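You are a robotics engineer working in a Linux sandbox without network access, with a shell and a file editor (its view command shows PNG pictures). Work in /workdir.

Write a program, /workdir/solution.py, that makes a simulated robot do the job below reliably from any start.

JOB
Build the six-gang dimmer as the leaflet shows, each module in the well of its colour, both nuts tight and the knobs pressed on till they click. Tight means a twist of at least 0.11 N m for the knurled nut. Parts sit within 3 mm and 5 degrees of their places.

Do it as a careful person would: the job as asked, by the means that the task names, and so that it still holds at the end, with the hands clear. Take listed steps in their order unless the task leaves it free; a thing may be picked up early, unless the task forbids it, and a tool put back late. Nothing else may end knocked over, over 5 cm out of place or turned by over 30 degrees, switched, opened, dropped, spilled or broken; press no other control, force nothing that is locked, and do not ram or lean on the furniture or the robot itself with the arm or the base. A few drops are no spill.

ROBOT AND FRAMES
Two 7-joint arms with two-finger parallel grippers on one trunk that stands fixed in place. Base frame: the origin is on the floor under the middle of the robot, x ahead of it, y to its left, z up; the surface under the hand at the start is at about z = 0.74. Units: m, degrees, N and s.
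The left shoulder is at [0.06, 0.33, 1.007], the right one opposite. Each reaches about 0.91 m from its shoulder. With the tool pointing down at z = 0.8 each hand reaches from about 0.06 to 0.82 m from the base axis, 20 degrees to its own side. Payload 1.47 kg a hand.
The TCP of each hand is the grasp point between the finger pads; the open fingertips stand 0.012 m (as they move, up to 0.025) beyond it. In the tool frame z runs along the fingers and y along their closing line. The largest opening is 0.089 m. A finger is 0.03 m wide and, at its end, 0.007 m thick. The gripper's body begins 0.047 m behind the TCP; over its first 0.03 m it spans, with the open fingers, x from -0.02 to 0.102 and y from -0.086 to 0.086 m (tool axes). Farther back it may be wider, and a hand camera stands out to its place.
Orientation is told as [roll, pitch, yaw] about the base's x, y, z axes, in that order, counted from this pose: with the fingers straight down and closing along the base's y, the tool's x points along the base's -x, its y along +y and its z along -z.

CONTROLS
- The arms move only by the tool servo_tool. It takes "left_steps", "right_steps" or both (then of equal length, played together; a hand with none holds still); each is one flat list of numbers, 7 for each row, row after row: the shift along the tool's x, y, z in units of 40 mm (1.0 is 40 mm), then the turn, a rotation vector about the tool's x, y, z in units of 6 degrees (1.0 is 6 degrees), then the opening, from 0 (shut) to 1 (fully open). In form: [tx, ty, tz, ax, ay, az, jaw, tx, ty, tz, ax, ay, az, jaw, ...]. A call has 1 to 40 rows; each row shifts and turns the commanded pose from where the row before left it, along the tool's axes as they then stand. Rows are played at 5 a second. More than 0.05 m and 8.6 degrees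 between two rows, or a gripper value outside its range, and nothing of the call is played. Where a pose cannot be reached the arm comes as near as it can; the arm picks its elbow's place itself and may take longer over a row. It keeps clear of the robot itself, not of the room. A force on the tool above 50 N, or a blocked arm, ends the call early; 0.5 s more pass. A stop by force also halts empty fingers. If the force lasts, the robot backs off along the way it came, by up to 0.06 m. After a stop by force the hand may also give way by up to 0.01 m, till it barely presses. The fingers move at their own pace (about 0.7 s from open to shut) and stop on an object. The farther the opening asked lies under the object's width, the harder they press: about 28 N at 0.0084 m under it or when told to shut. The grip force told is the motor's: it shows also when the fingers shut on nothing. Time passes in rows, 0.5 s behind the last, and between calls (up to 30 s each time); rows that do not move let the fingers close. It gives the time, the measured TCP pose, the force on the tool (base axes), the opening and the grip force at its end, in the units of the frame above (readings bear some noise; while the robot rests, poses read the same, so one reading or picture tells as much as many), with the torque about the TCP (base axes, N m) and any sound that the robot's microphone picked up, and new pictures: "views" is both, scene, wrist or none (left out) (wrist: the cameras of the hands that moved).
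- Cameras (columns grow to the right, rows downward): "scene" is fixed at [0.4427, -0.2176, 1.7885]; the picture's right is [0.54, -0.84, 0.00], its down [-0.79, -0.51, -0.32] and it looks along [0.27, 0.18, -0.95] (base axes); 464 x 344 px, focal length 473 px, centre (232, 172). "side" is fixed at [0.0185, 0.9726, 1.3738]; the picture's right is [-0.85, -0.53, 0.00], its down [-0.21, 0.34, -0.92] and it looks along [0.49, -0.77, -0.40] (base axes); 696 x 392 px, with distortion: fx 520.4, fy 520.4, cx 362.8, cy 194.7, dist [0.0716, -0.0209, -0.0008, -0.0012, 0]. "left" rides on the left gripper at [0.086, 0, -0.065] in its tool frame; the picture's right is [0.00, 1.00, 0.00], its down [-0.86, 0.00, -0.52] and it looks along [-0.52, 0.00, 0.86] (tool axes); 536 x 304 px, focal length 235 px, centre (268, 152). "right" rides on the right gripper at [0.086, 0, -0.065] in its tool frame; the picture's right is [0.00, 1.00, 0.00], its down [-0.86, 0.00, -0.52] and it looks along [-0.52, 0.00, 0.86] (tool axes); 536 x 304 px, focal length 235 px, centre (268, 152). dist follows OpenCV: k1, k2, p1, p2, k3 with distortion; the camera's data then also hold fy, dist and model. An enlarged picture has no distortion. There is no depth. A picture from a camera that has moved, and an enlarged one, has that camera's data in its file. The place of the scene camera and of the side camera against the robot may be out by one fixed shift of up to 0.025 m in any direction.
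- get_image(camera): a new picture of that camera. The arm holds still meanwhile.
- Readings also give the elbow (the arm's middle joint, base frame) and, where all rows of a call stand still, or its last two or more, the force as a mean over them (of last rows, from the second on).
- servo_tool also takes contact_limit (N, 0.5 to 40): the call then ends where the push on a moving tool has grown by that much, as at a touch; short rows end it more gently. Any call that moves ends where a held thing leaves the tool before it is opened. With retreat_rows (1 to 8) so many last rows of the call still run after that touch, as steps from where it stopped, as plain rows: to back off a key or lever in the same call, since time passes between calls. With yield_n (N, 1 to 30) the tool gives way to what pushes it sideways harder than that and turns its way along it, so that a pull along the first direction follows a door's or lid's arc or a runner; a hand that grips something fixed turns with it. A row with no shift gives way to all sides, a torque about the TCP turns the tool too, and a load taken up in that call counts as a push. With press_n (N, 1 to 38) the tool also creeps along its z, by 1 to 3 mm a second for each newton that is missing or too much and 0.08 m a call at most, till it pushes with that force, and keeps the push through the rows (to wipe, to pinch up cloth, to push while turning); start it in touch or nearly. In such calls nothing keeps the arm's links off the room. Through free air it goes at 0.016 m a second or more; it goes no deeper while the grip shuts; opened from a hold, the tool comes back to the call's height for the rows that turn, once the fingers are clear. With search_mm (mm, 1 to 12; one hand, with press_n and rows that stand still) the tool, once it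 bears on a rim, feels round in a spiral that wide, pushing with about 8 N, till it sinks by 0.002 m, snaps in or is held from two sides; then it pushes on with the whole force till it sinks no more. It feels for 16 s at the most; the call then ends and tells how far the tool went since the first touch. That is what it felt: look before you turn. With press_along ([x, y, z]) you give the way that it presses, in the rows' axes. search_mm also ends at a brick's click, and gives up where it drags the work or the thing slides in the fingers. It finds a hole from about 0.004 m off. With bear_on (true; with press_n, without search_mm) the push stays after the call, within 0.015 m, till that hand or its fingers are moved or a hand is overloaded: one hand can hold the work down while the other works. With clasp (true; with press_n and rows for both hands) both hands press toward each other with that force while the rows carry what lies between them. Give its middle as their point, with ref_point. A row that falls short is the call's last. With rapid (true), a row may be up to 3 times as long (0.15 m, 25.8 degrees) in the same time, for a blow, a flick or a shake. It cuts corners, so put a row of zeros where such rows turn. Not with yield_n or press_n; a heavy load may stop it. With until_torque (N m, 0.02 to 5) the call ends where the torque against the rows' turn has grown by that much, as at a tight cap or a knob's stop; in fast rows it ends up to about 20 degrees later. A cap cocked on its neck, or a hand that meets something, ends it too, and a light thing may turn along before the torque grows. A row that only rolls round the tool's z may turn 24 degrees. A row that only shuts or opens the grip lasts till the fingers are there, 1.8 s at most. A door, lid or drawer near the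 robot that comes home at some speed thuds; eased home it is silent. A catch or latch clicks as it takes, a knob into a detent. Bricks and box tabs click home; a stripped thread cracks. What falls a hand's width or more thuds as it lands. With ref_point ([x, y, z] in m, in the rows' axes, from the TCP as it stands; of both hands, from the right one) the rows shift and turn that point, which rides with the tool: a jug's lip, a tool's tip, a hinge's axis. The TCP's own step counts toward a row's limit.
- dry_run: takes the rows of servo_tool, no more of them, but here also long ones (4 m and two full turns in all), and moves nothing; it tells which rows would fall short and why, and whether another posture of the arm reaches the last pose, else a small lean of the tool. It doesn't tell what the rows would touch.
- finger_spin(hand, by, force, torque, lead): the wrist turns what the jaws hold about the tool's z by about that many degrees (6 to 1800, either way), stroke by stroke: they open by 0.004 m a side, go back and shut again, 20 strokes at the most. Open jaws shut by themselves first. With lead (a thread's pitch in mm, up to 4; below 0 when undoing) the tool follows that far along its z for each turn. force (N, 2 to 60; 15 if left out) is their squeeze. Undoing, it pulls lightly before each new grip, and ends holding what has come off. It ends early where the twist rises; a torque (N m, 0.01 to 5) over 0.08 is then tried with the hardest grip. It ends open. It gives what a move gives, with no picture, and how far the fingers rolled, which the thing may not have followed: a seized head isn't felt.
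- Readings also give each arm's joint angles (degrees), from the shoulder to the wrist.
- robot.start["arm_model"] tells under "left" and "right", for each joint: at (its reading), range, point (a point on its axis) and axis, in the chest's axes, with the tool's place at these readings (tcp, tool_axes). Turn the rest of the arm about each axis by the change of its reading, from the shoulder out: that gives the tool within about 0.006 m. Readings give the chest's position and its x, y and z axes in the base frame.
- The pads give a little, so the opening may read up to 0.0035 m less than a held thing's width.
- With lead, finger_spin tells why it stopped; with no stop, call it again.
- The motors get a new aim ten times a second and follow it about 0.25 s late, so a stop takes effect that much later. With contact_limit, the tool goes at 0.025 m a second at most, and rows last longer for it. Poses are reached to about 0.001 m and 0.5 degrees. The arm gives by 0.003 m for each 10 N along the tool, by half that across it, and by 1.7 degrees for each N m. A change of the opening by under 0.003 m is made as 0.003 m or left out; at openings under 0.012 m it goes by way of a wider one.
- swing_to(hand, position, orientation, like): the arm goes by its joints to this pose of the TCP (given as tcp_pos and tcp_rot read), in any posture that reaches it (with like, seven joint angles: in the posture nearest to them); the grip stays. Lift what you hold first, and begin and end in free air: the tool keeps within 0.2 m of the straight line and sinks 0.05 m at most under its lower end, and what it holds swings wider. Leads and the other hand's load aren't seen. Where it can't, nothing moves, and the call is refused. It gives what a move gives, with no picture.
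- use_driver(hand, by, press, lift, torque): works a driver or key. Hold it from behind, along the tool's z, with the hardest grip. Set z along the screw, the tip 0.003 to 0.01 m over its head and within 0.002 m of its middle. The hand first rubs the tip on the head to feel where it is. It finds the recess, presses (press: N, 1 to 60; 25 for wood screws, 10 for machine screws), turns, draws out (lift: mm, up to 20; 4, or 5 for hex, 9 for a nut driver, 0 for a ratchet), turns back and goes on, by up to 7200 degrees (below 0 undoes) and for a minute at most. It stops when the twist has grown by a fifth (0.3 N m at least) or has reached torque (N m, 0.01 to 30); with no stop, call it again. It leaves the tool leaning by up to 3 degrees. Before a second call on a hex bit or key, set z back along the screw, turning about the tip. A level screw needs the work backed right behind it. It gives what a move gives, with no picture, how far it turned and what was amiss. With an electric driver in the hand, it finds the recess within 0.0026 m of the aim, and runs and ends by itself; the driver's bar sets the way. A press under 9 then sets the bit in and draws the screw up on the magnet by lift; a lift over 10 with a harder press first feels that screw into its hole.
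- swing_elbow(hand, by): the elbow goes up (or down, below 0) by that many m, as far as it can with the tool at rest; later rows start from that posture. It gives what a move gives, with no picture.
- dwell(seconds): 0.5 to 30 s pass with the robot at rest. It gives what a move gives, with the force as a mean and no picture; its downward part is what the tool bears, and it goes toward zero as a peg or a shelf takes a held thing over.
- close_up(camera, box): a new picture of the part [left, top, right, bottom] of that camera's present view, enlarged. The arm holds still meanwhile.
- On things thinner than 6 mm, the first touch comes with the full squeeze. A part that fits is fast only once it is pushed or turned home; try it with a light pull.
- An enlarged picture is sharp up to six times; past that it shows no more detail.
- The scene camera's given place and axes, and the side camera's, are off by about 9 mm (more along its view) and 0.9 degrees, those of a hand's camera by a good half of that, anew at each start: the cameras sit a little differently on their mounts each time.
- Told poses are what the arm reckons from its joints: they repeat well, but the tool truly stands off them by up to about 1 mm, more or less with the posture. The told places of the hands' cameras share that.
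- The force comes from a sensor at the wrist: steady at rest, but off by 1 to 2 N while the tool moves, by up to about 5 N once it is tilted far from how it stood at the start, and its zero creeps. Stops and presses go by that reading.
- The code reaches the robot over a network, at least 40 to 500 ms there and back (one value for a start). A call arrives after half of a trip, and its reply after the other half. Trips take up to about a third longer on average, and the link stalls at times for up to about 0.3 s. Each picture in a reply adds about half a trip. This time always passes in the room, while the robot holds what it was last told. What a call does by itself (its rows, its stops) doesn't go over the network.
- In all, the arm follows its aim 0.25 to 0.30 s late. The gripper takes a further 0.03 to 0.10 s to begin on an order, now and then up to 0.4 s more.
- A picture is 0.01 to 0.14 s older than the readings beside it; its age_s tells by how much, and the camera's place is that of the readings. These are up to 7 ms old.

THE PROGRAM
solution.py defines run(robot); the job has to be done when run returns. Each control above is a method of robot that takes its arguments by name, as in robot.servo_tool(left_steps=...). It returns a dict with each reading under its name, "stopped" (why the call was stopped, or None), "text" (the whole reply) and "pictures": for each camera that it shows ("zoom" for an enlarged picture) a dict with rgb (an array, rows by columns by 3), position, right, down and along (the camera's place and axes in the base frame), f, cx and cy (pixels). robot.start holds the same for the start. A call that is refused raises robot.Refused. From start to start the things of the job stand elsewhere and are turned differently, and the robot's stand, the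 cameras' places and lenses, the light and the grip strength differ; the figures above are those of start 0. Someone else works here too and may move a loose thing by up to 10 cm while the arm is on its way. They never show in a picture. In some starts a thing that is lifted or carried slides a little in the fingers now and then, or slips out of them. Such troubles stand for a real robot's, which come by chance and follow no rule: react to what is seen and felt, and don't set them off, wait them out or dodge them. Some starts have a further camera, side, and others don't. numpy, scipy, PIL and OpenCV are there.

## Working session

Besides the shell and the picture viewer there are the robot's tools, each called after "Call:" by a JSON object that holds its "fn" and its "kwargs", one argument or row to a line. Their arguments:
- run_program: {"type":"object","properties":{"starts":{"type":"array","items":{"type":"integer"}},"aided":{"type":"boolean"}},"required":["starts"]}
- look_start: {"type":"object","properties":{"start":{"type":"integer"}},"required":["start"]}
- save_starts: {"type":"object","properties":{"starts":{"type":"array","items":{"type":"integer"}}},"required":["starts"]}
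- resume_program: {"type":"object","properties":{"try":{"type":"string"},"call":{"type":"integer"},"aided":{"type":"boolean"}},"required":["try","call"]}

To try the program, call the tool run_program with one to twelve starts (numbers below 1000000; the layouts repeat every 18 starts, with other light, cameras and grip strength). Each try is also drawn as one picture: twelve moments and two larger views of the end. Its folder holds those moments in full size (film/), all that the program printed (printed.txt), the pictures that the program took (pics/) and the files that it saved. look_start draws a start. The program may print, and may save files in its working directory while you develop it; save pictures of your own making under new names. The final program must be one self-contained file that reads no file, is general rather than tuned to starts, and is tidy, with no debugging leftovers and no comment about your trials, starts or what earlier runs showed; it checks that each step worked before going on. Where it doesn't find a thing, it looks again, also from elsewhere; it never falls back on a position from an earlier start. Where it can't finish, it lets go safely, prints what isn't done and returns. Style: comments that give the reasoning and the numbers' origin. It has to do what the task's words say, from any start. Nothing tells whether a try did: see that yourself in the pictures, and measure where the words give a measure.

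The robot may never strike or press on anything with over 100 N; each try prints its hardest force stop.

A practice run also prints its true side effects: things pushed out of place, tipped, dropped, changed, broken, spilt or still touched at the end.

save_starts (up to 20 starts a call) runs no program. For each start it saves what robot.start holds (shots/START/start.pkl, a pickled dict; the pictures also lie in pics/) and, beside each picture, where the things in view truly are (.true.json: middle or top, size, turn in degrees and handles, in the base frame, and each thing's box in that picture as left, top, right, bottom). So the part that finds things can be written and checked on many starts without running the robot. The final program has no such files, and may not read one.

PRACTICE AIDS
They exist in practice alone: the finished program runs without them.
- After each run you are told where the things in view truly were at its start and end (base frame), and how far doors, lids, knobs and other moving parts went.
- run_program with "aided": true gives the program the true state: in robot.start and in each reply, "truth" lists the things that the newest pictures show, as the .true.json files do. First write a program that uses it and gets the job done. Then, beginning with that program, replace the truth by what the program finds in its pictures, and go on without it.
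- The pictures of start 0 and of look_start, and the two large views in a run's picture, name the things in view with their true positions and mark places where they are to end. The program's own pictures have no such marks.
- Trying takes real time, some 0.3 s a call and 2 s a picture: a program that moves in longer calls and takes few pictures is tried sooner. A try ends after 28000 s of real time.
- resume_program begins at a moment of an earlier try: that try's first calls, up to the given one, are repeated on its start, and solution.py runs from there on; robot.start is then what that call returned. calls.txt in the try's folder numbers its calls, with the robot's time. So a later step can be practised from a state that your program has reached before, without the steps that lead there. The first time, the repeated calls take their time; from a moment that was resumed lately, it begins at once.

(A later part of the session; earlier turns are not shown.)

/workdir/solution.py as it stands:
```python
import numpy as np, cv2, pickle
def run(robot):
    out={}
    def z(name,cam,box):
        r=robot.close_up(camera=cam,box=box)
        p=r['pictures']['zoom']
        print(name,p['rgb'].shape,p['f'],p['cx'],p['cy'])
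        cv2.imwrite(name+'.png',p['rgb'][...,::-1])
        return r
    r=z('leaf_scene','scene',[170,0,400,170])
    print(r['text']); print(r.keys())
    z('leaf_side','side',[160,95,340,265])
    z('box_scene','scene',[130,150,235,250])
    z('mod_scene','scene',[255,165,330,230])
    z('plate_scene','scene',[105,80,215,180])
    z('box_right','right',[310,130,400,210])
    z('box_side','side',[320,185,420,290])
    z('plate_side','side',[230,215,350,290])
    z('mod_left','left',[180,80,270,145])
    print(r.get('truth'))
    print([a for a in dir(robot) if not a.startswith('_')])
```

View /tmp/a.png

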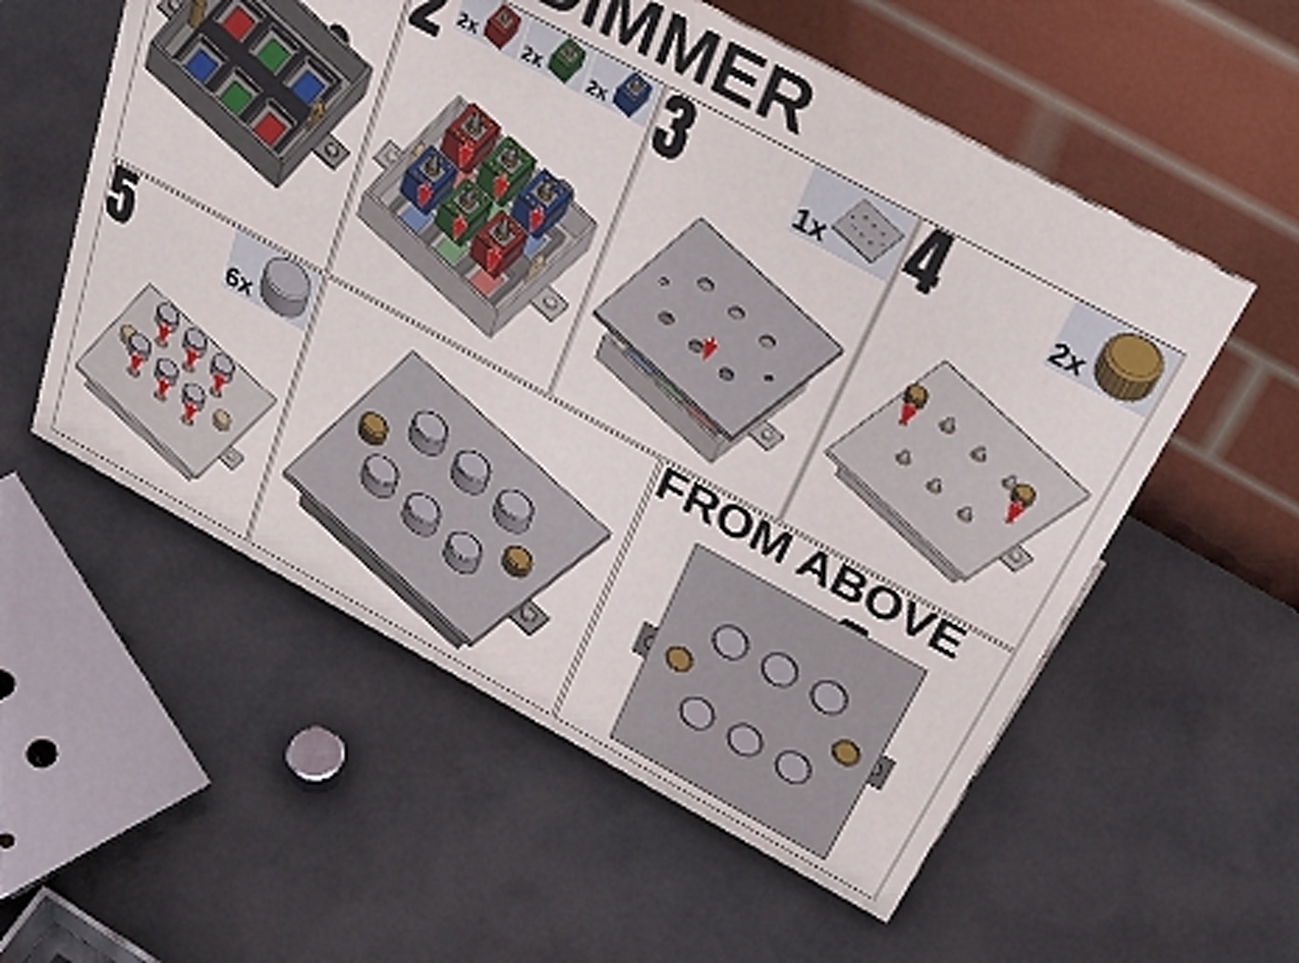

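View /tmp/c.png

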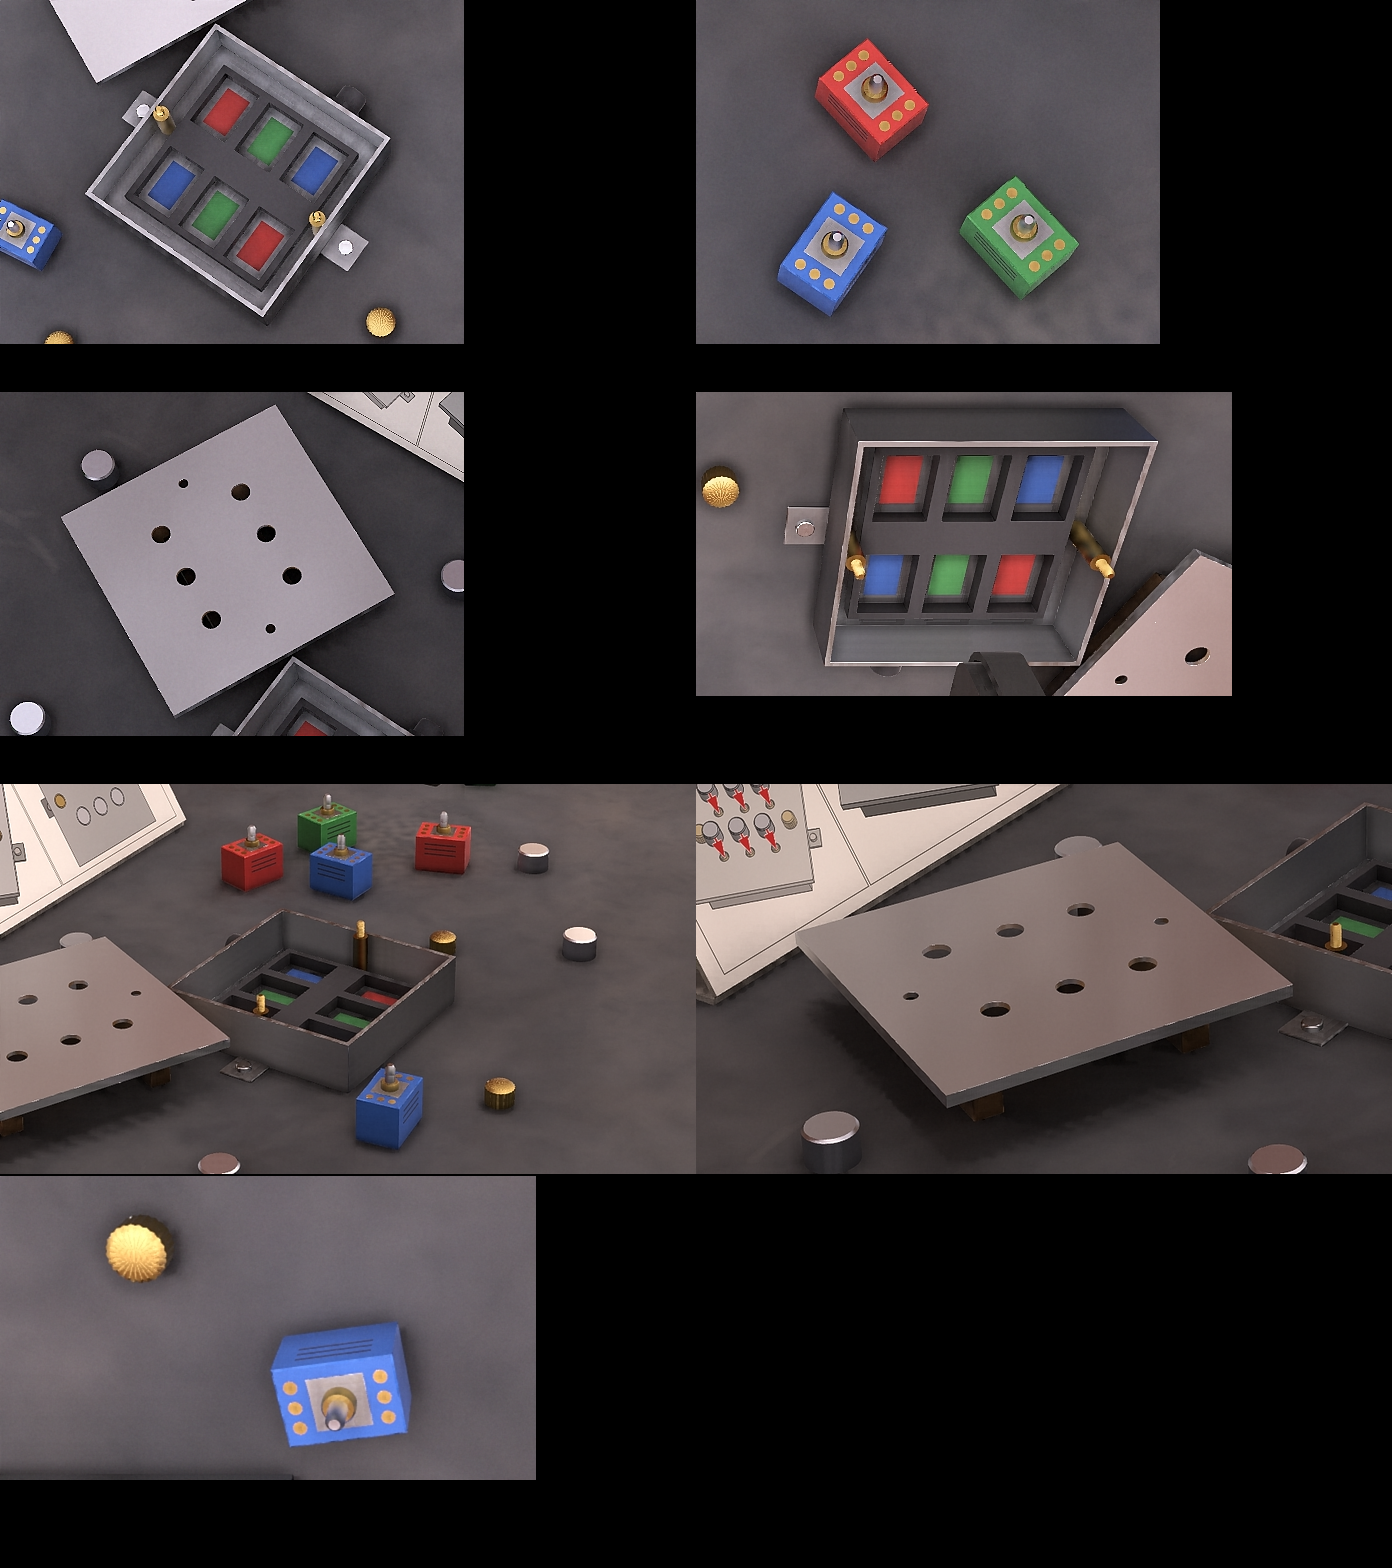

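```bash
mkdir -p /workdir/dev; cd /workdir/dev; cat > xlib.py <<'EOF'
import numpy as np, cv2, pickle, time, math
from scipy.spatial.transform import Rotation as Rot
np.set_printoptions(precision=4,suppress=True,linewidth=170)
R0=np.diag([-1.,1.,-1.])
def rpy2R(r): return Rot.from_euler('xyz',r,degrees=True).as_matrix()@R0
def R2rpy(R): return Rot.from_matrix(R@R0).as_euler('xyz',degrees=True)
def rv(v): return Rot.from_rotvec(v).as_matrix()
def Rz(d): return rv([0,0,math.radians(d)])
def Ry(d): return rv([0,math.radians(d),0])
def Rx(d): return rv([math.radians(d),0,0])
def down(yaw,tilt=0,roll=0): return Rz(yaw)@Ry(tilt)@Rx(roll)@R0
LOG=[]
class X:
    def __init__(s,robot):
        s.r=robot; s.last=robot.start; s.jaw={h:min(1,robot.start[h+'_grip_width']/0.0888) for h in('left','right')}; s.n=0; s.truth=robot.start.get('truth')
    def pose(s,h): return np.array(s.last[h+'_tcp_pos']),rpy2R(s.last[h+'_tcp_rot'])
    def upd(s,r):
        if 'time_s' in r: s.last=r
        if r.get('truth'): s.truth=r['truth']
        return r
    def rows(s,h,p,R,jaw=None,step=0.04,dstep=8,n=None,frm=None):
        p0,Ra=frm or s.pose(h); p=np.array(p,float)
        if jaw is not None: s.jaw[h]=jaw
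        w=Rot.from_matrix(Ra.T@R).as_rotvec()
        n=n or max(1,int(math.ceil(max(np.linalg.norm(p-p0)/step,np.degrees(np.linalg.norm(w))/dstep))))
        out=[]
        for i in range(n):
            Ri=Ra@rv(w*i/n)
            out.append(list(Ri.T@(p-p0)/n/0.04)+list(np.degrees(w)/n/6)+[s.jaw[h]])
        return out
    def move(s,h,p,R=None,jaw=None,step=0.04,dstep=8,hold=0,quiet=False,**kw):
        if R is None: R=s.pose(h)[1]
        rows=s.rows(h,p,R,jaw,step,dstep)+[[0]*6+[s.jaw[h]]]*hold
        for i in range(0,len(rows),40):
            r=s.upd(s.r.servo_tool(**{h+'_steps':[float(v) for row in rows[i:i+40] for v in row]},**kw))
            if r['stopped']: break
        if not quiet: s.show(h,'mv %s'%np.round(p,4))
        return r
    def grip(s,h,jaw,n=3,**kw):
        s.jaw[h]=jaw
        r=s.upd(s.r.servo_tool(**{h+'_steps':[0,0,0,0,0,0,float(jaw)]*n},**kw)); s.show(h,'grip %.3f'%jaw); return r
    def swing(s,h,p,R,like=None):
        kw={} if like is None else {'like':[float(v) for v in like]}
        r=s.upd(s.r.swing_to(hand=h,position=[float(v) for v in p],orientation=[float(v) for v in R2rpy(R)],**kw)); s.show(h,'swing %s'%np.round(p,4)); return r
    def show(s,h,tag=''):
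        r=s.last
        known=('time_s','left_','right_','chest')
        extra=[l for l in r['text'].split('\n') if not l.startswith(known)]
        print('%.1f'%r['time_s'],h[0],tag,'|',r[h+'_tcp_pos'],r[h+'_tcp_rot'],'F',r[h+'_force'],'T',r[h+'_wrist_torque'],'w',r[h+'_grip_width'],r[h+'_grasp_force'],'q',[round(v) for v in r[h+'_joint angles']],r['stopped'] or '',extra or '')
    def pic(s,cam,name,box=None):
        if box is None: r=s.r.get_image(camera=cam); p=r['pictures'][cam]
        else: r=s.r.close_up(camera=cam,box=[int(round(v)) for v in box]); p=r['pictures']['zoom']
        s.upd(r); p=dict(p); p['state']={k:v for k,v in s.last.items() if k not in('pictures','text')}; p['truth']=r.get('truth'); p['cam']=cam
        pickle.dump(p,open(name+'.pkl','wb')); cv2.imwrite(name+'.png',p['rgb'][...,::-1]); return p
    def camnow(s,cam):
        if cam in('left','right'):
            p,R=s.pose(cam); c,sn=0.8565,0.5162
            return dict(position=p+R@[0.086,0,-0.065],right=R@[0,1,0],down=R@[-c,0,-sn],along=R@[-sn,0,c],f=235.3,cx=268,cy=152,size=(536,304))
        c=dict(s.r.start['pictures'][cam]); c['size']=c['rgb'].shape[1::-1]; return c
    def zoom(s,cam,name,P,rad):
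        c=s.camnow(cam); u,v=proj(c,P); d=(np.array(P)-c['position'])@c['along']; W,H=c['size']
        hh=min(H/2,max(rad*c['f']/d,H/12)); hw=hh*W/H
        u=min(max(u,hw),W-hw); v=min(max(v,hh),H-hh)
        return s.pic(cam,name,[u-hw,v-hh,u+hw,v+hh])
    def things(s,name): return [t for t in s.truth if name in t['name']]
def proj(c,P):
    d=np.asarray(P,float)-c['position']; z=d@c['along']
    return np.stack([c['cx']+c['f']*(d@c['right'])/z,c['cy']+c['f']*(d@c['down'])/z],-1)
def unproj(c,uv,z):
    uv=np.asarray(uv,float)
    d=c['along']+((uv[...,0:1]-c['cx'])*c['right']+(uv[...,1:2]-c['cy'])*c['down'])/c['f']
    return c['position']+d*((z-c['position'][2])/d[...,2:3])
EOF
cat > mont.py <<'EOF'
import sys,cv2,numpy as np,glob,os
# usage: mont.py out cols scale files...
out,cols,sc=sys.argv[1],int(sys.argv[2]),float(sys.argv[3]); fs=sys.argv[4:]
ims=[cv2.imread(f) for f in fs]
ims=[cv2.resize(i,None,fx=sc,fy=sc,interpolation=cv2.INTER_AREA if sc<1 else cv2.INTER_CUBIC) if sc!=1 else i for i in ims]
H=max(i.shape[0] for i in ims);W=max(i.shape[1] for i in ims)
rows=(len(ims)+cols-1)//cols; m=np.zeros((rows*H,cols*W,3),np.uint8)
for k,(i,f) in enumerate(zip(ims,fs)):
    y,x=k//cols*H,k%cols*W; m[y:y+i.shape[0],x:x+i.shape[1]]=i
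    cv2.putText(m,os.path.basename(f)[:-4],(x+3,y+14),0,0.45,(0,255,255),1,cv2.LINE_AA)
cv2.imwrite(out,m)
EOF
cat > mk.sh <<'EOF'
#!/bin/bash
cat /workdir/dev/xlib.py "$1" > /workdir/solution.py
EOF
chmod +x mk.sh
cat > e1.py <<'EOF'
def run(robot):
    x=X(robot); t0=time.time()
    B=np.array([0.615,0.02,0.76])
    # gripper shape, seen by the side camera
    x.move('left',[0.36,0.42,1.0],down(30))
    x.zoom('side','g_open',[0.36,0.42,1.06],0.11)
    x.grip('left',0.15)
    x.zoom('side','g_15',[0.36,0.42,1.06],0.11)
    x.pic('left','l_15')
    x.grip('left',0.0)
    x.pic('left','l_0')
    x.move('left',[0.36,0.42,1.0],down(-55))
    x.zoom('side','g_side',[0.36,0.42,1.06],0.11)
    print('t',time.time()-t0)
    # box from several sides
    k=0
    for yaw,z in [(0,0.86),(0,0.82),(45,0.84),(90,0.84),(135,0.84),(180,0.84)]:
        R=down(yaw); p=np.array([B[0],B[1],z])+R@[-0.01,0,0]
        x.move('right',p,R)
        x.pic('right','box%d'%k); x.zoom('right','boxz%d'%k,B,0.085); k+=1
    print('t',time.time()-t0)
    print(x.last['text'])
    print(robot.dry_run(right_steps=[-5,0,0,0,0,0,1,5,0,0,0,0,0,1,6,0,0,0,0,0,1]))
EOF
./mk.sh e1.py
```

```text
(no output)
```

Call:
{"fn": "run_program", "kwargs": {
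  "starts": [0]
}}

```text
start 0: the program ran to its end; ended at 22 s after 28 calls; force stops 0; side effects: none; picture: runs/004_start0/film.png
truly, at the start (base frame, m): dimmer module middle [0.696, -0.157, 0.762], turned -91.0 degrees; dimmer module middle [0.746, -0.217, 0.762], turned 164.0 degrees; dimmer module middle [0.762, -0.135, 0.762], turned -15.0 degrees; dimmer module middle [0.652, -0.234, 0.762], turned 109.0 degrees; dimmer module middle [0.711, -0.409, 0.762], turned -151.0 degrees; dimmer module middle [0.499, 0.111, 0.762], turned 8.0 degrees; faceplate middle [0.71, 0.166, 0.775], turned -115.0 degrees; knurled nut middle [0.582, -0.107, 0.747], turned -75.0 degrees; knurled nut middle [0.457, 0.05, 0.747], turned 106.0 degrees; dimmer knob middle [0.591, -0.269, 0.748], turned -36.0 degrees; dimmer knob middle [0.793, 0.038, 0.748], turned -28.0 degrees; dimmer knob middle [0.5, -0.156, 0.748], turned 20.0 degrees; dimmer knob middle [0.721, 0.291, 0.748], turned -48.0 degrees; dimmer knob middle [0.815, 0.353, 0.748], turned 112.0 degrees; dimmer knob middle [0.551, 0.213, 0.748], turned 53.0 degrees; plate rest middle [0.71, 0.166, 0.758], turned -115.0 degrees
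truly, at the end (base frame, m): dimmer module middle [0.696, -0.157, 0.762], turned -91.0 degrees; dimmer module middle [0.746, -0.217, 0.762], turned 164.0 degrees; dimmer module middle [0.762, -0.135, 0.762], turned -15.0 degrees; dimmer module middle [0.652, -0.234, 0.762], turned 109.0 degrees; dimmer module middle [0.711, -0.409, 0.762], turned -151.0 degrees; dimmer module middle [0.499, 0.111, 0.762], turned 8.0 degrees; faceplate middle [0.71, 0.166, 0.775], turned -115.0 degrees; knurled nut middle [0.582, -0.107, 0.747], turned -75.0 degrees; knurled nut middle [0.457, 0.05, 0.747], turned 106.0 degrees; dimmer knob middle [0.591, -0.269, 0.748], turned -36.0 degrees; dimmer knob middle [0.793, 0.038, 0.748], turned -28.0 degrees; dimmer knob middle [0.5, -0.156, 0.748], turned 20.0 degrees; dimmer knob middle [0.721, 0.291, 0.748], turned -48.0 degrees; dimmer knob middle [0.815, 0.353, 0.748], turned 112.0 degrees; dimmer knob middle [0.551, 0.213, 0.748], turned 53.0 degrees; plate rest middle [0.71, 0.166, 0.758], turned -115.0 degrees
the tool's z of: [360.0, 0.0]"]
18.1 r mv [0.615 0.03  0.84 ] | [0.6194, 0.0278, 0.8385] [0.1, 0.0, 57.0] F [0.1, -0.3, -0.3] T [0.03, 0.01, 0.01] w 0.0888 0.0 q [-4, 86, 98, 66, -90, 99, -175]  ['right hand out of reach, approached as far as the arm can: row 2 (row 2: joint 7 at its end (1 is at the shoulder); short by 0.0 m and 3.0 degrees)', "right joints allow a turn about the tool's z of: [350.0, 0.0]"]
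20.4 r mv [0.6079 0.0271 0.84  ] | [0.6201, 0.0272, 0.8389] [0.0, 0.1, 57.0] F [0.1, -0.1, -0.1] T [0.0, 0.01, -0.01] w 0.0888 0.1 q [-4, 86, 98, 66, -90, 99, -175]  ['right hand out of reach, approached as far as the arm can: row 1 (row 1: joint 7 at its end (1 is at the shoulder); short by 0.001 m and 8.0 degrees)', "right joints allow a turn about the tool's z of: [350.0, 0.0]"]
21.6 r mv [0.605 0.02  0.84 ] | [0.6202, 0.027, 0.8389] [0.0, 0.1, 57.0] F [0.0, 0.0, -0.1] T [0.0, 0.0, -0.01] w 0.0888 0.2 q [-4, 86, 98, 66, -90, 99, -175]  ['right hand out of reach, approached as far as the arm can: row 1 (row 1: joint 7 at its end (1 is at the shoulder); short by 0.001 m and 8.0 degrees)', "right joints allow a turn about the tool's z of: [350.0, 0.0]"]
t 46.23963117599487
time_s: 21.6
left_tcp_pos: [0.3607, 0.4195, 0.9999]
left_tcp_rot: [0.0, -0.2, -55.0]
left_force: [0.1, 0.1, -0.1]
left_wrist_torque: [-0.01, 0.0, 0.0]
left_grip_width: 0.0
left_grasp_force: 22.4
left_joint angles: [107.5, -110.0, -33.8, 130.1, -65.3, 144.7, -175.2]
left_elbow: [0.175, 0.598, 0.9481]
right_tcp_pos: [0.6202, 0.027, 0.8389]
right_tcp_rot: [0.0, 0.1, 57.0]
right_force: [0.0, 0.0, -0.1]
right_wrist_torque: [0.0, 0.0, -0.01]
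right_grip_width: 0.0888
right_grasp_force: 0.2
right_joint angles: [-4.4, 86.4, 98.1, 65.8, -90.0, 98.9, -175.4]
right_elbow: [0.355, -0.3008, 1.033]
right hand out of reach, approached as far as the arm can: row 1 (row 1: joint 7 at its end (1 is at the shoulder); short by 0.001 m and 8.0 degrees)
right joints allow a turn about the tool's z of: [350.0, 0.0]
chest position: [0.0001, 0.0001, 1.0071]
chest axes: [[1.0, 0.0, 0.0], [0.0, 1.0, 0.0], [0.0, 0.0, 1.0]]
{'stopped': None, 'text': 'right hand would fall short: row 1, 2 (row 1: joint 7 at its end (1 is at the shoulder); short by 0.199 m and 0.0 degrees; another posture of the arm reaches the last pose)', 'right hand would fall short': 'row 1, 2 (row 1: joint 7 at its end (1 is at the shoulder); short by 0.199 m and 0.0 degrees; another posture of the arm reaches the last pose)', 'pictures': {}}
```

```bash
cd /workdir/runs/004_start0; head -c 3000 printed.txt; python3 ../../dev/mont.py /tmp/a.png 2 1 g_open.png g_15.png g_side.png l_15.png l_0.png box0.png;  python3 ../../dev/mont.py /tmp/b.png 2 1.3 box1.png boxz0.png boxz1.png boxz2.png
```

```text
2.1 l mv [0.36 0.42 1.  ] | [0.3596, 0.4197, 0.9997] [0.1, 0.0, 29.8] F [0.2, -0.4, 0.2] T [0.06, 0.02, 0.0] w 0.0888 0.1 q [42, -49, -44, 139, -32, 82, -136]  ["left joints allow a turn about the tool's z of: [90.0, -360.0]"]
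4.1 l grip 0.150 | [0.36, 0.4196, 0.9998] [0.3, 0.0, 30.2] F [-0.1, 0.1, -0.1] T [-0.01, -0.02, 0.0] w 0.0137 0.0 q [42, -48, -44, 139, -32, 82, -135]  ["left joints allow a turn about the tool's z of: [90.0, -360.0]"]
6.0 l grip 0.000 | [0.36, 0.4196, 0.9998] [0.3, 0.0, 30.2] F [0.0, 0.0, 0.0] T [0.0, -0.01, 0.0] w 0.0 22.2 q [42, -49, -44, 139, -32, 82, -135]  ["left joints allow a turn about the tool's z of: [90.0, -360.0]"]
9.2 l mv [0.36 0.42 1.  ] | [0.361, 0.4195, 0.9995] [-0.1, -0.5, -55.2] F [0.3, -0.2, -0.1] T [0.03, 0.04, 0.01] w 0.0 22.5 q [108, -110, -34, 130, -65, 145, -175]  ["left joints allow a turn about the tool's z of: [0.0, -360.0]"]
t 20.28054642677307
11.8 r mv [0.625 0.02  0.86 ] | [0.6261, 0.0197, 0.8603] [-0.2, 0.0, -0.1] F [0.2, 0.0, 0.2] T [-0.01, 0.02, 0.0] w 0.0888 0.3 q [57, 54, -45, 67, 36, 73, -165]  ["right joints allow a turn about the tool's z of: [350.0, -10.0]"]
13.3 r mv [0.625 0.02  0.82 ] | [0.6238, 0.0206, 0.8207] [0.1, 0.0, 0.0] F [0.2, 0.1, 0.0] T [-0.01, 0.03, -0.02] w 0.0888 0.1 q [58, 56, -42, 70, 37, 68, -166]  ["right joints allow a turn about the tool's z of: [350.0, -10.0]"]
16.4 r mv [0.6221 0.0271 0.84  ] | [0.6211, 0.0289, 0.8399] [0.0, -0.1, 45.1] F [0.1, 0.0, -0.1] T [0.0, 0.01, 0.0] w 0.0888 0.0 q [7, 55, 43, 68, -37, 70, -175]  ["right joints allow a turn about the tool's z of: [360.0, 0.0]"]
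18.1 r mv [0.615 0.03  0.84 ] | [0.6194, 0.0278, 0.8385] [0.1, 0.0, 57.0] F [0.1, -0.3, -0.3] T [0.03, 0.01, 0.01] w 0.0888 0.0 q [-4, 86, 98, 66, -90, 99, -175]  ['right hand out of reach, approached as far as the arm can: row 2 (row 2: joint 7 at its end (1 is at the shoulder); short by 0.0 m and 3.0 degrees)', "right joints allow a turn about the tool's z of: [350.0, 0.0]"]
20.4 r mv [0.6079 0.0271 0.84  ] | [0.6201, 0.0272, 0.8389] [0.0, 0.1, 57.0] F [0.1, -0.1, -0.1] T [0.0, 0.01, -0.01] w 0.0888 0.1 q [-4, 86, 98, 66, -90, 99, -175]  ['right hand out of reach, approached as far as the arm can: row 1 (row 1: joint 7 at its end (1 is at the shoulder); short by 0.001 m and 8.0 degrees)', "right joints allow a turn about the tool's z of: [350.0, 0.0]"]
21.6 r mv [0.605 0.02  0.84 ] | [0.6202, 0.027, 0.8389] [0.0, 0.1, 57.0] F [0.0, 0.0, -0.1] T [0.0, 0.0, -0.01] w 0.0888 0.2 q [-4, 86, 98, 66, -90, 99, -175]  ['right hand out of reach, approached as far as the arm can: row 1 (row 1: joint 7 at its end (1 is at the shoulder); short by 0.001 m and 8.0 degrees)', "right joints allow a turn about the tool's z of: [350.0, 0.0]"]
t 46.23963117599487
time_s: 21.6
left_tcp_pos: [0.3607, 0.4195, 0.9999]
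left_tcp_rot: [0.0, -0.2, -55.0]
left_force: [0.1, 0.1, -0.1]
left_wrist_torque: [-0.01, 0.0, 0.0]
left_grip_width: 0.0
left_grasp_force: 22.4
left_joint angles: [107.5, -110.0, -33.8, 
```

View /tmp/a.png

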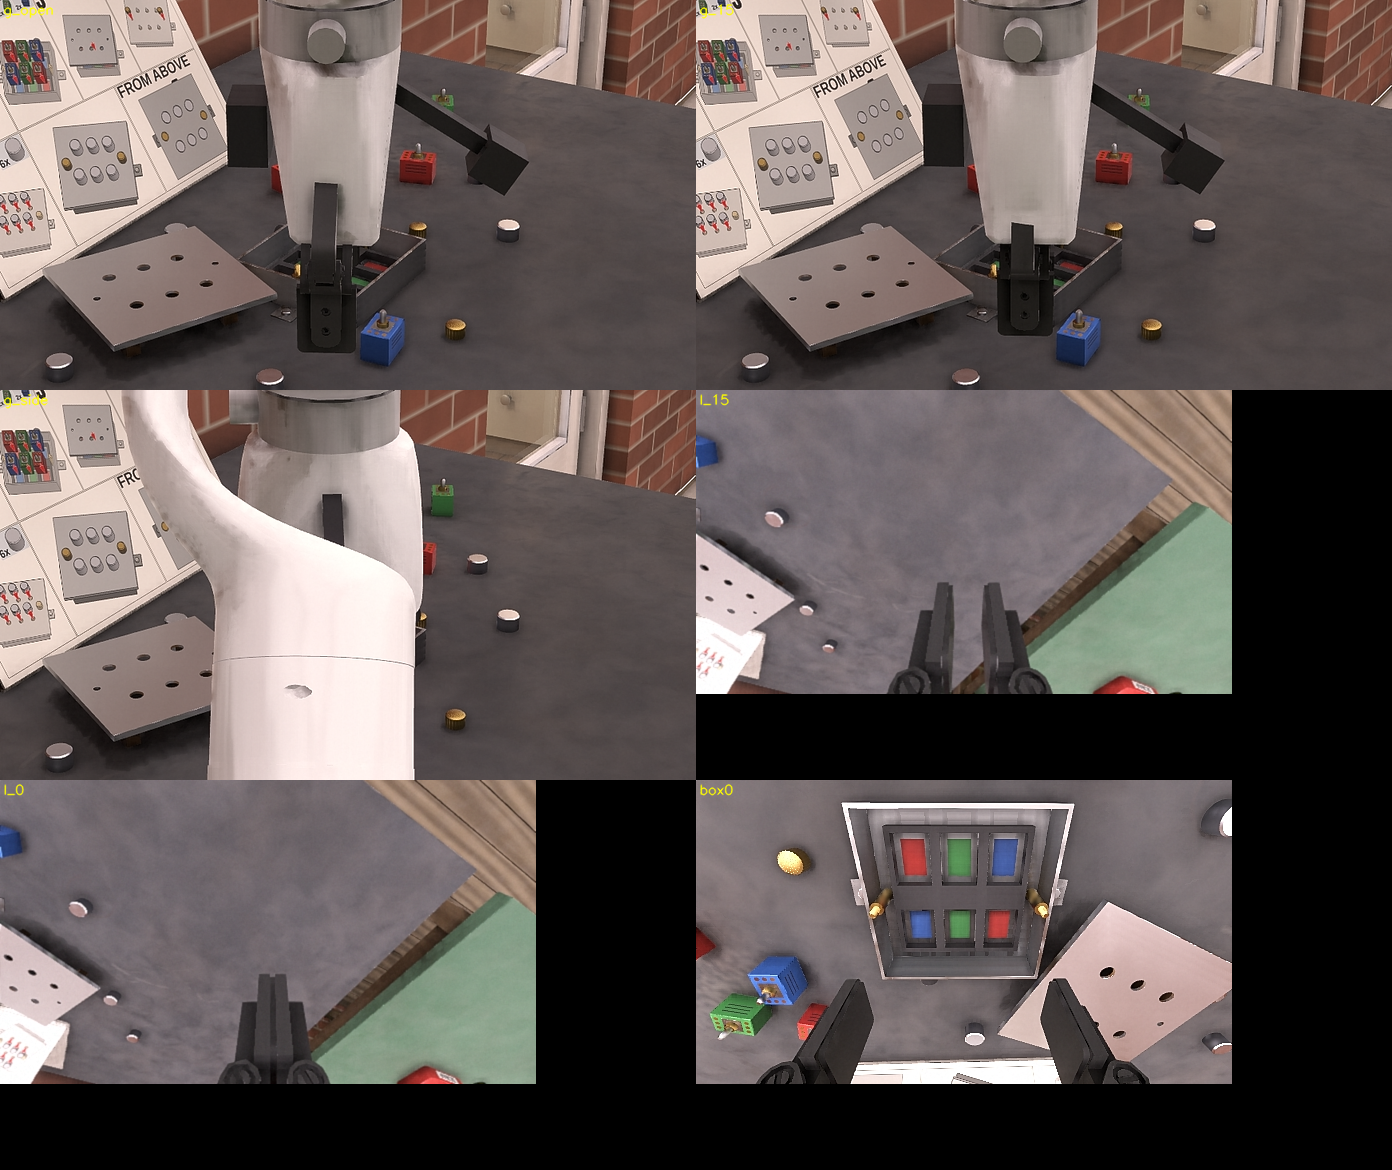

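View /tmp/b.png

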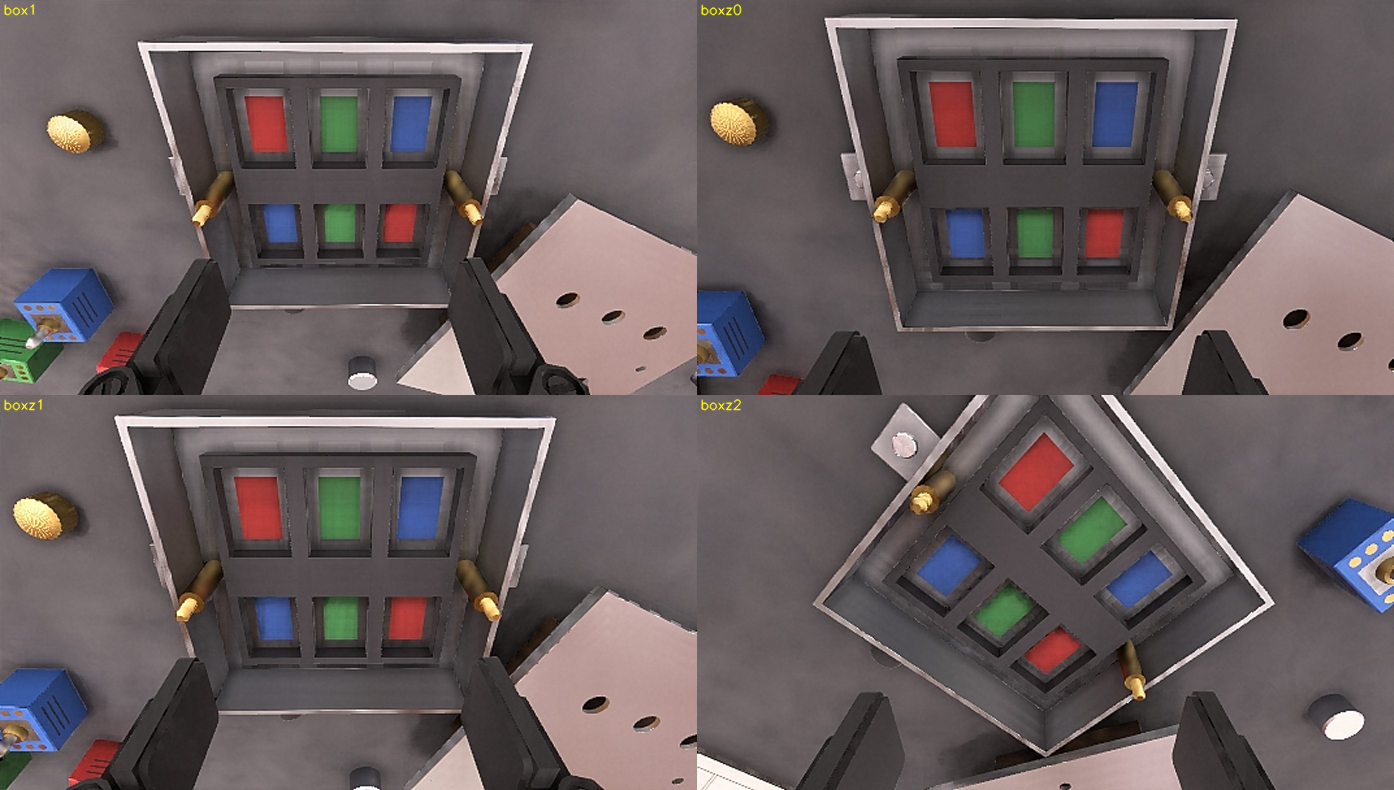

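```bash
cd /workdir/dev; cat > e2.py <<'EOF'
def run(robot):
    x=X(robot); t0=time.time()
    B=np.array([0.613,0.012,0.755])
    x.move('left',[0.30,0.45,1.05],down(30))
    k=0
    for yaw,z,off in [(-45,0.83,-0.0),(-90,0.83,0.0),(-135,0.87,-0.02),(-180,0.83,0.0),(-225,0.87,-0.02),(-270,0.83,0.0),(-315,0.83,0.0),(-270,0.90,-0.03),(-180,0.90,-0.03),(-90,0.90,-0.03)]:
        R=down(yaw); p=np.array([B[0],B[1],z])+R@[off,0,0]
        x.move('right',p,R,hold=2)
        x.zoom('right','b%d'%k,B,0.06)
        if k in(1,3,5):
            x.zoom('right','bw%d'%k,B+[-0.03,0,-0.01],0.02)
            x.zoom('right','bs%d'%k,B+[0,0.062,0.02],0.02)
            x.zoom('right','bt%d'%k,B+[0,-0.062,0.02],0.02)
        k+=1
    # module, nut, knob
    for name,P in [('m',[0.652,-0.234,0.765]),('n',[0.582,-0.107,0.747]),('k',[0.591,-0.269,0.748])]:
        for j,(yaw,off) in enumerate([(-90,0.0),(-180,0.03),(-180,-0.06)]):
            R=down(yaw); x.move('right',np.array([P[0],P[1],0.83])+R@[off,0,0],R,hold=2)
            x.zoom('right','%s%d'%(name,j),P,0.03 if name=='m' else 0.016)
    x.move('right',[0.40,-0.35,1.0],down(-90))
    P=np.array([0.71,0.166,0.778])
    for j,yaw in enumerate([65,155,245]):
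        R=down(yaw); x.move('left',np.array([P[0],P[1],0.86])+R@[-0.02,0,0],R,hold=2)
        x.zoom('left','p%d'%j,P,0.08); x.zoom('left','ph%d'%j,P,0.04)
    print('t',time.time()-t0)
EOF
./mk.sh e2.py
```

```text
(no output)
```

Call:
{"fn": "run_program", "kwargs": {
  "starts": [0]
}}

```text
start 0: the program ran to its end; ended at 76 s after 58 calls; force stops 0; side effects: none; picture: runs/005_start0/film.png
truly, at the start (base frame, m): dimmer module middle [0.696, -0.157, 0.762], turned -91.0 degrees; dimmer module middle [0.746, -0.217, 0.762], turned 164.0 degrees; dimmer module middle [0.762, -0.135, 0.762], turned -15.0 degrees; dimmer module middle [0.652, -0.234, 0.762], turned 109.0 degrees; dimmer module middle [0.711, -0.409, 0.762], turned -151.0 degrees; dimmer module middle [0.499, 0.111, 0.762], turned 8.0 degrees; faceplate middle [0.71, 0.166, 0.775], turned -115.0 degrees; knurled nut middle [0.582, -0.107, 0.747], turned -75.0 degrees; knurled nut middle [0.457, 0.05, 0.747], turned 106.0 degrees; dimmer knob middle [0.591, -0.269, 0.748], turned -36.0 degrees; dimmer knob middle [0.793, 0.038, 0.748], turned -28.0 degrees; dimmer knob middle [0.5, -0.156, 0.748], turned 20.0 degrees; dimmer knob middle [0.721, 0.291, 0.748], turned -48.0 degrees; dimmer knob middle [0.815, 0.353, 0.748], turned 112.0 degrees; dimmer knob middle [0.551, 0.213, 0.748], turned 53.0 degrees; plate rest middle [0.71, 0.166, 0.758], turned -115.0 degrees
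truly, at the end (base frame, m): dimmer module middle [0.696, -0.157, 0.762], turned -91.0 degrees; dimmer module middle [0.746, -0.217, 0.762], turned 164.0 degrees; dimmer module middle [0.762, -0.135, 0.762], turned -15.0 degrees; dimmer module middle [0.652, -0.234, 0.762], turned 109.0 degrees; dimmer module middle [0.711, -0.409, 0.762], turned -151.0 degrees; dimmer module middle [0.499, 0.111, 0.762], turned 8.0 degrees; faceplate middle [0.71, 0.166, 0.775], turned -115.0 degrees; knurled nut middle [0.582, -0.107, 0.747], turned -75.0 degrees; knurled nut middle [0.457, 0.05, 0.747], turned 106.0 degrees; dimmer knob middle [0.591, -0.269, 0.748], turned -36.0 degrees; dimmer knob middle [0.793, 0.038, 0.748], turned -28.0 degrees; dimmer knob middle [0.5, -0.156, 0.748], turned 20.0 degrees; dimmer knob middle [0.721, 0.291, 0.748], turned -48.0 degrees; dimmer knob middle [0.815, 0.353, 0.748], turned 112.0 degrees; dimmer knob middle [0.551, 0.213, 0.748], turned 53.0 degrees; plate rest middle [0.71, 0.166, 0.758], turned -115.0 degrees
w 0.0888 0.1 q [69, 52, -73, 107, 56, 66, -24]  ["right joints allow a turn about the tool's z of: [200.0, -170.0]"]
44.7 r mv [ 0.582 -0.107  0.83 ] | [0.5826, -0.106, 0.8301] [0.0, -0.1, -90.1] F [0.0, 0.1, 0.3] T [-0.02, -0.01, 0.0] w 0.0888 0.0 q [70, 45, -58, 100, 43, 60, -94]  ["right joints allow a turn about the tool's z of: [280.0, -100.0]"]
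48.3 r mv [ 0.612 -0.107  0.83 ] | [0.6125, -0.1071, 0.8303] [0.0, 0.2, -179.7] F [-0.1, 0.1, -0.1] T [0.0, -0.01, 0.0] w 0.0888 0.0 q [70, 57, -68, 92, 56, 70, -9]  ["right joints allow a turn about the tool's z of: [190.0, -190.0]"]
50.2 r mv [ 0.522 -0.107  0.83 ] | [0.5216, -0.1076, 0.8299] [0.0, -0.1, 179.8] F [0.0, 0.0, 0.1] T [0.0, 0.01, -0.01] w 0.0888 0.1 q [89, 50, -76, 113, 56, 65, -10]  ["right joints allow a turn about the tool's z of: [190.0, -190.0]"]
53.9 r mv [ 0.591 -0.269  0.83 ] | [0.5905, -0.2681, 0.8303] [-0.1, 0.3, -90.0] F [-0.1, 0.1, -0.1] T [-0.02, -0.01, -0.01] w 0.0888 0.0 q [59, 39, -60, 110, 42, 57, -111]  ["right joints allow a turn about the tool's z of: [300.0, -80.0]"]
57.6 r mv [ 0.621 -0.269  0.83 ] | [0.6214, -0.2693, 0.8295] [0.2, 0.2, -179.9] F [0.1, 0.3, -0.1] T [-0.04, 0.02, 0.0] w 0.0888 0.1 q [60, 54, -70, 100, 56, 68, -27]  ["right joints allow a turn about the tool's z of: [210.0, -170.0]"]
59.6 r mv [ 0.531 -0.269  0.83 ] | [0.5306, -0.2686, 0.8304] [-0.1, -0.2, -180.0] F [0.2, 0.1, 0.0] T [-0.02, 0.02, -0.01] w 0.0888 0.1 q [78, 47, -80, 122, 55, 62, -30]  ["right joints allow a turn about the tool's z of: [210.0, -170.0]"]
62.8 r mv [ 0.4  -0.35  1.  ] | [0.3995, -0.3497, 0.9991] [0.3, -0.2, -90.1] F [0.0, -0.1, -0.3] T [0.01, 0.0, 0.0] w 0.0888 0.1 q [122, 40, -136, 136, 27, 76, -118]  ["right joints allow a turn about the tool's z of: [340.0, -70.0]"]
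67.5 l mv [0.7185 0.1841 0.86  ] | [0.7183, 0.1854, 0.8605] [0.0, 0.4, 65.2] F [-0.2, -0.2, -0.1] T [0.04, -0.03, 0.0] w 0.0888 0.1 q [36, 56, -44, 63, 37, 74, -119]  ["left joints allow a turn about the tool's z of: [60.0, -300.0]"]
71.4 l mv [0.6919 0.1745 0.86  ] | [0.6927, 0.1748, 0.8604] [-0.2, -0.1, 154.9] F [0.0, 0.0, -0.2] T [0.01, -0.01, 0.0] w 0.0888 0.0 q [48, 57, -58, 72, 47, 75, -34]  ["left joints allow a turn about the tool's z of: [150.0, -210.0]"]
75.3 l mv [0.7015 0.1479 0.86  ] | [0.7013, 0.1472, 0.8604] [0.0, 0.0, -115.0] F [0.0, 0.0, -0.2] T [0.01, -0.01, 0.01] w 0.0888 0.1 q [50, 66, -68, 65, 58, 83, 57]  ["left joints allow a turn about the tool's z of: [250.0, -120.0]"]
t 97.18468189239502
```

```bash
cd /workdir/runs/005_start0; python3 ../../dev/mont.py /tmp/a.png 3 1 b?.png bw?.png bs?.png bt1.png bt3.png;  python3 ../../dev/mont.py /tmp/b.png 3 1 m?.png n?.png k?.png p?.png ph?.png
```

```text
(no output)
```

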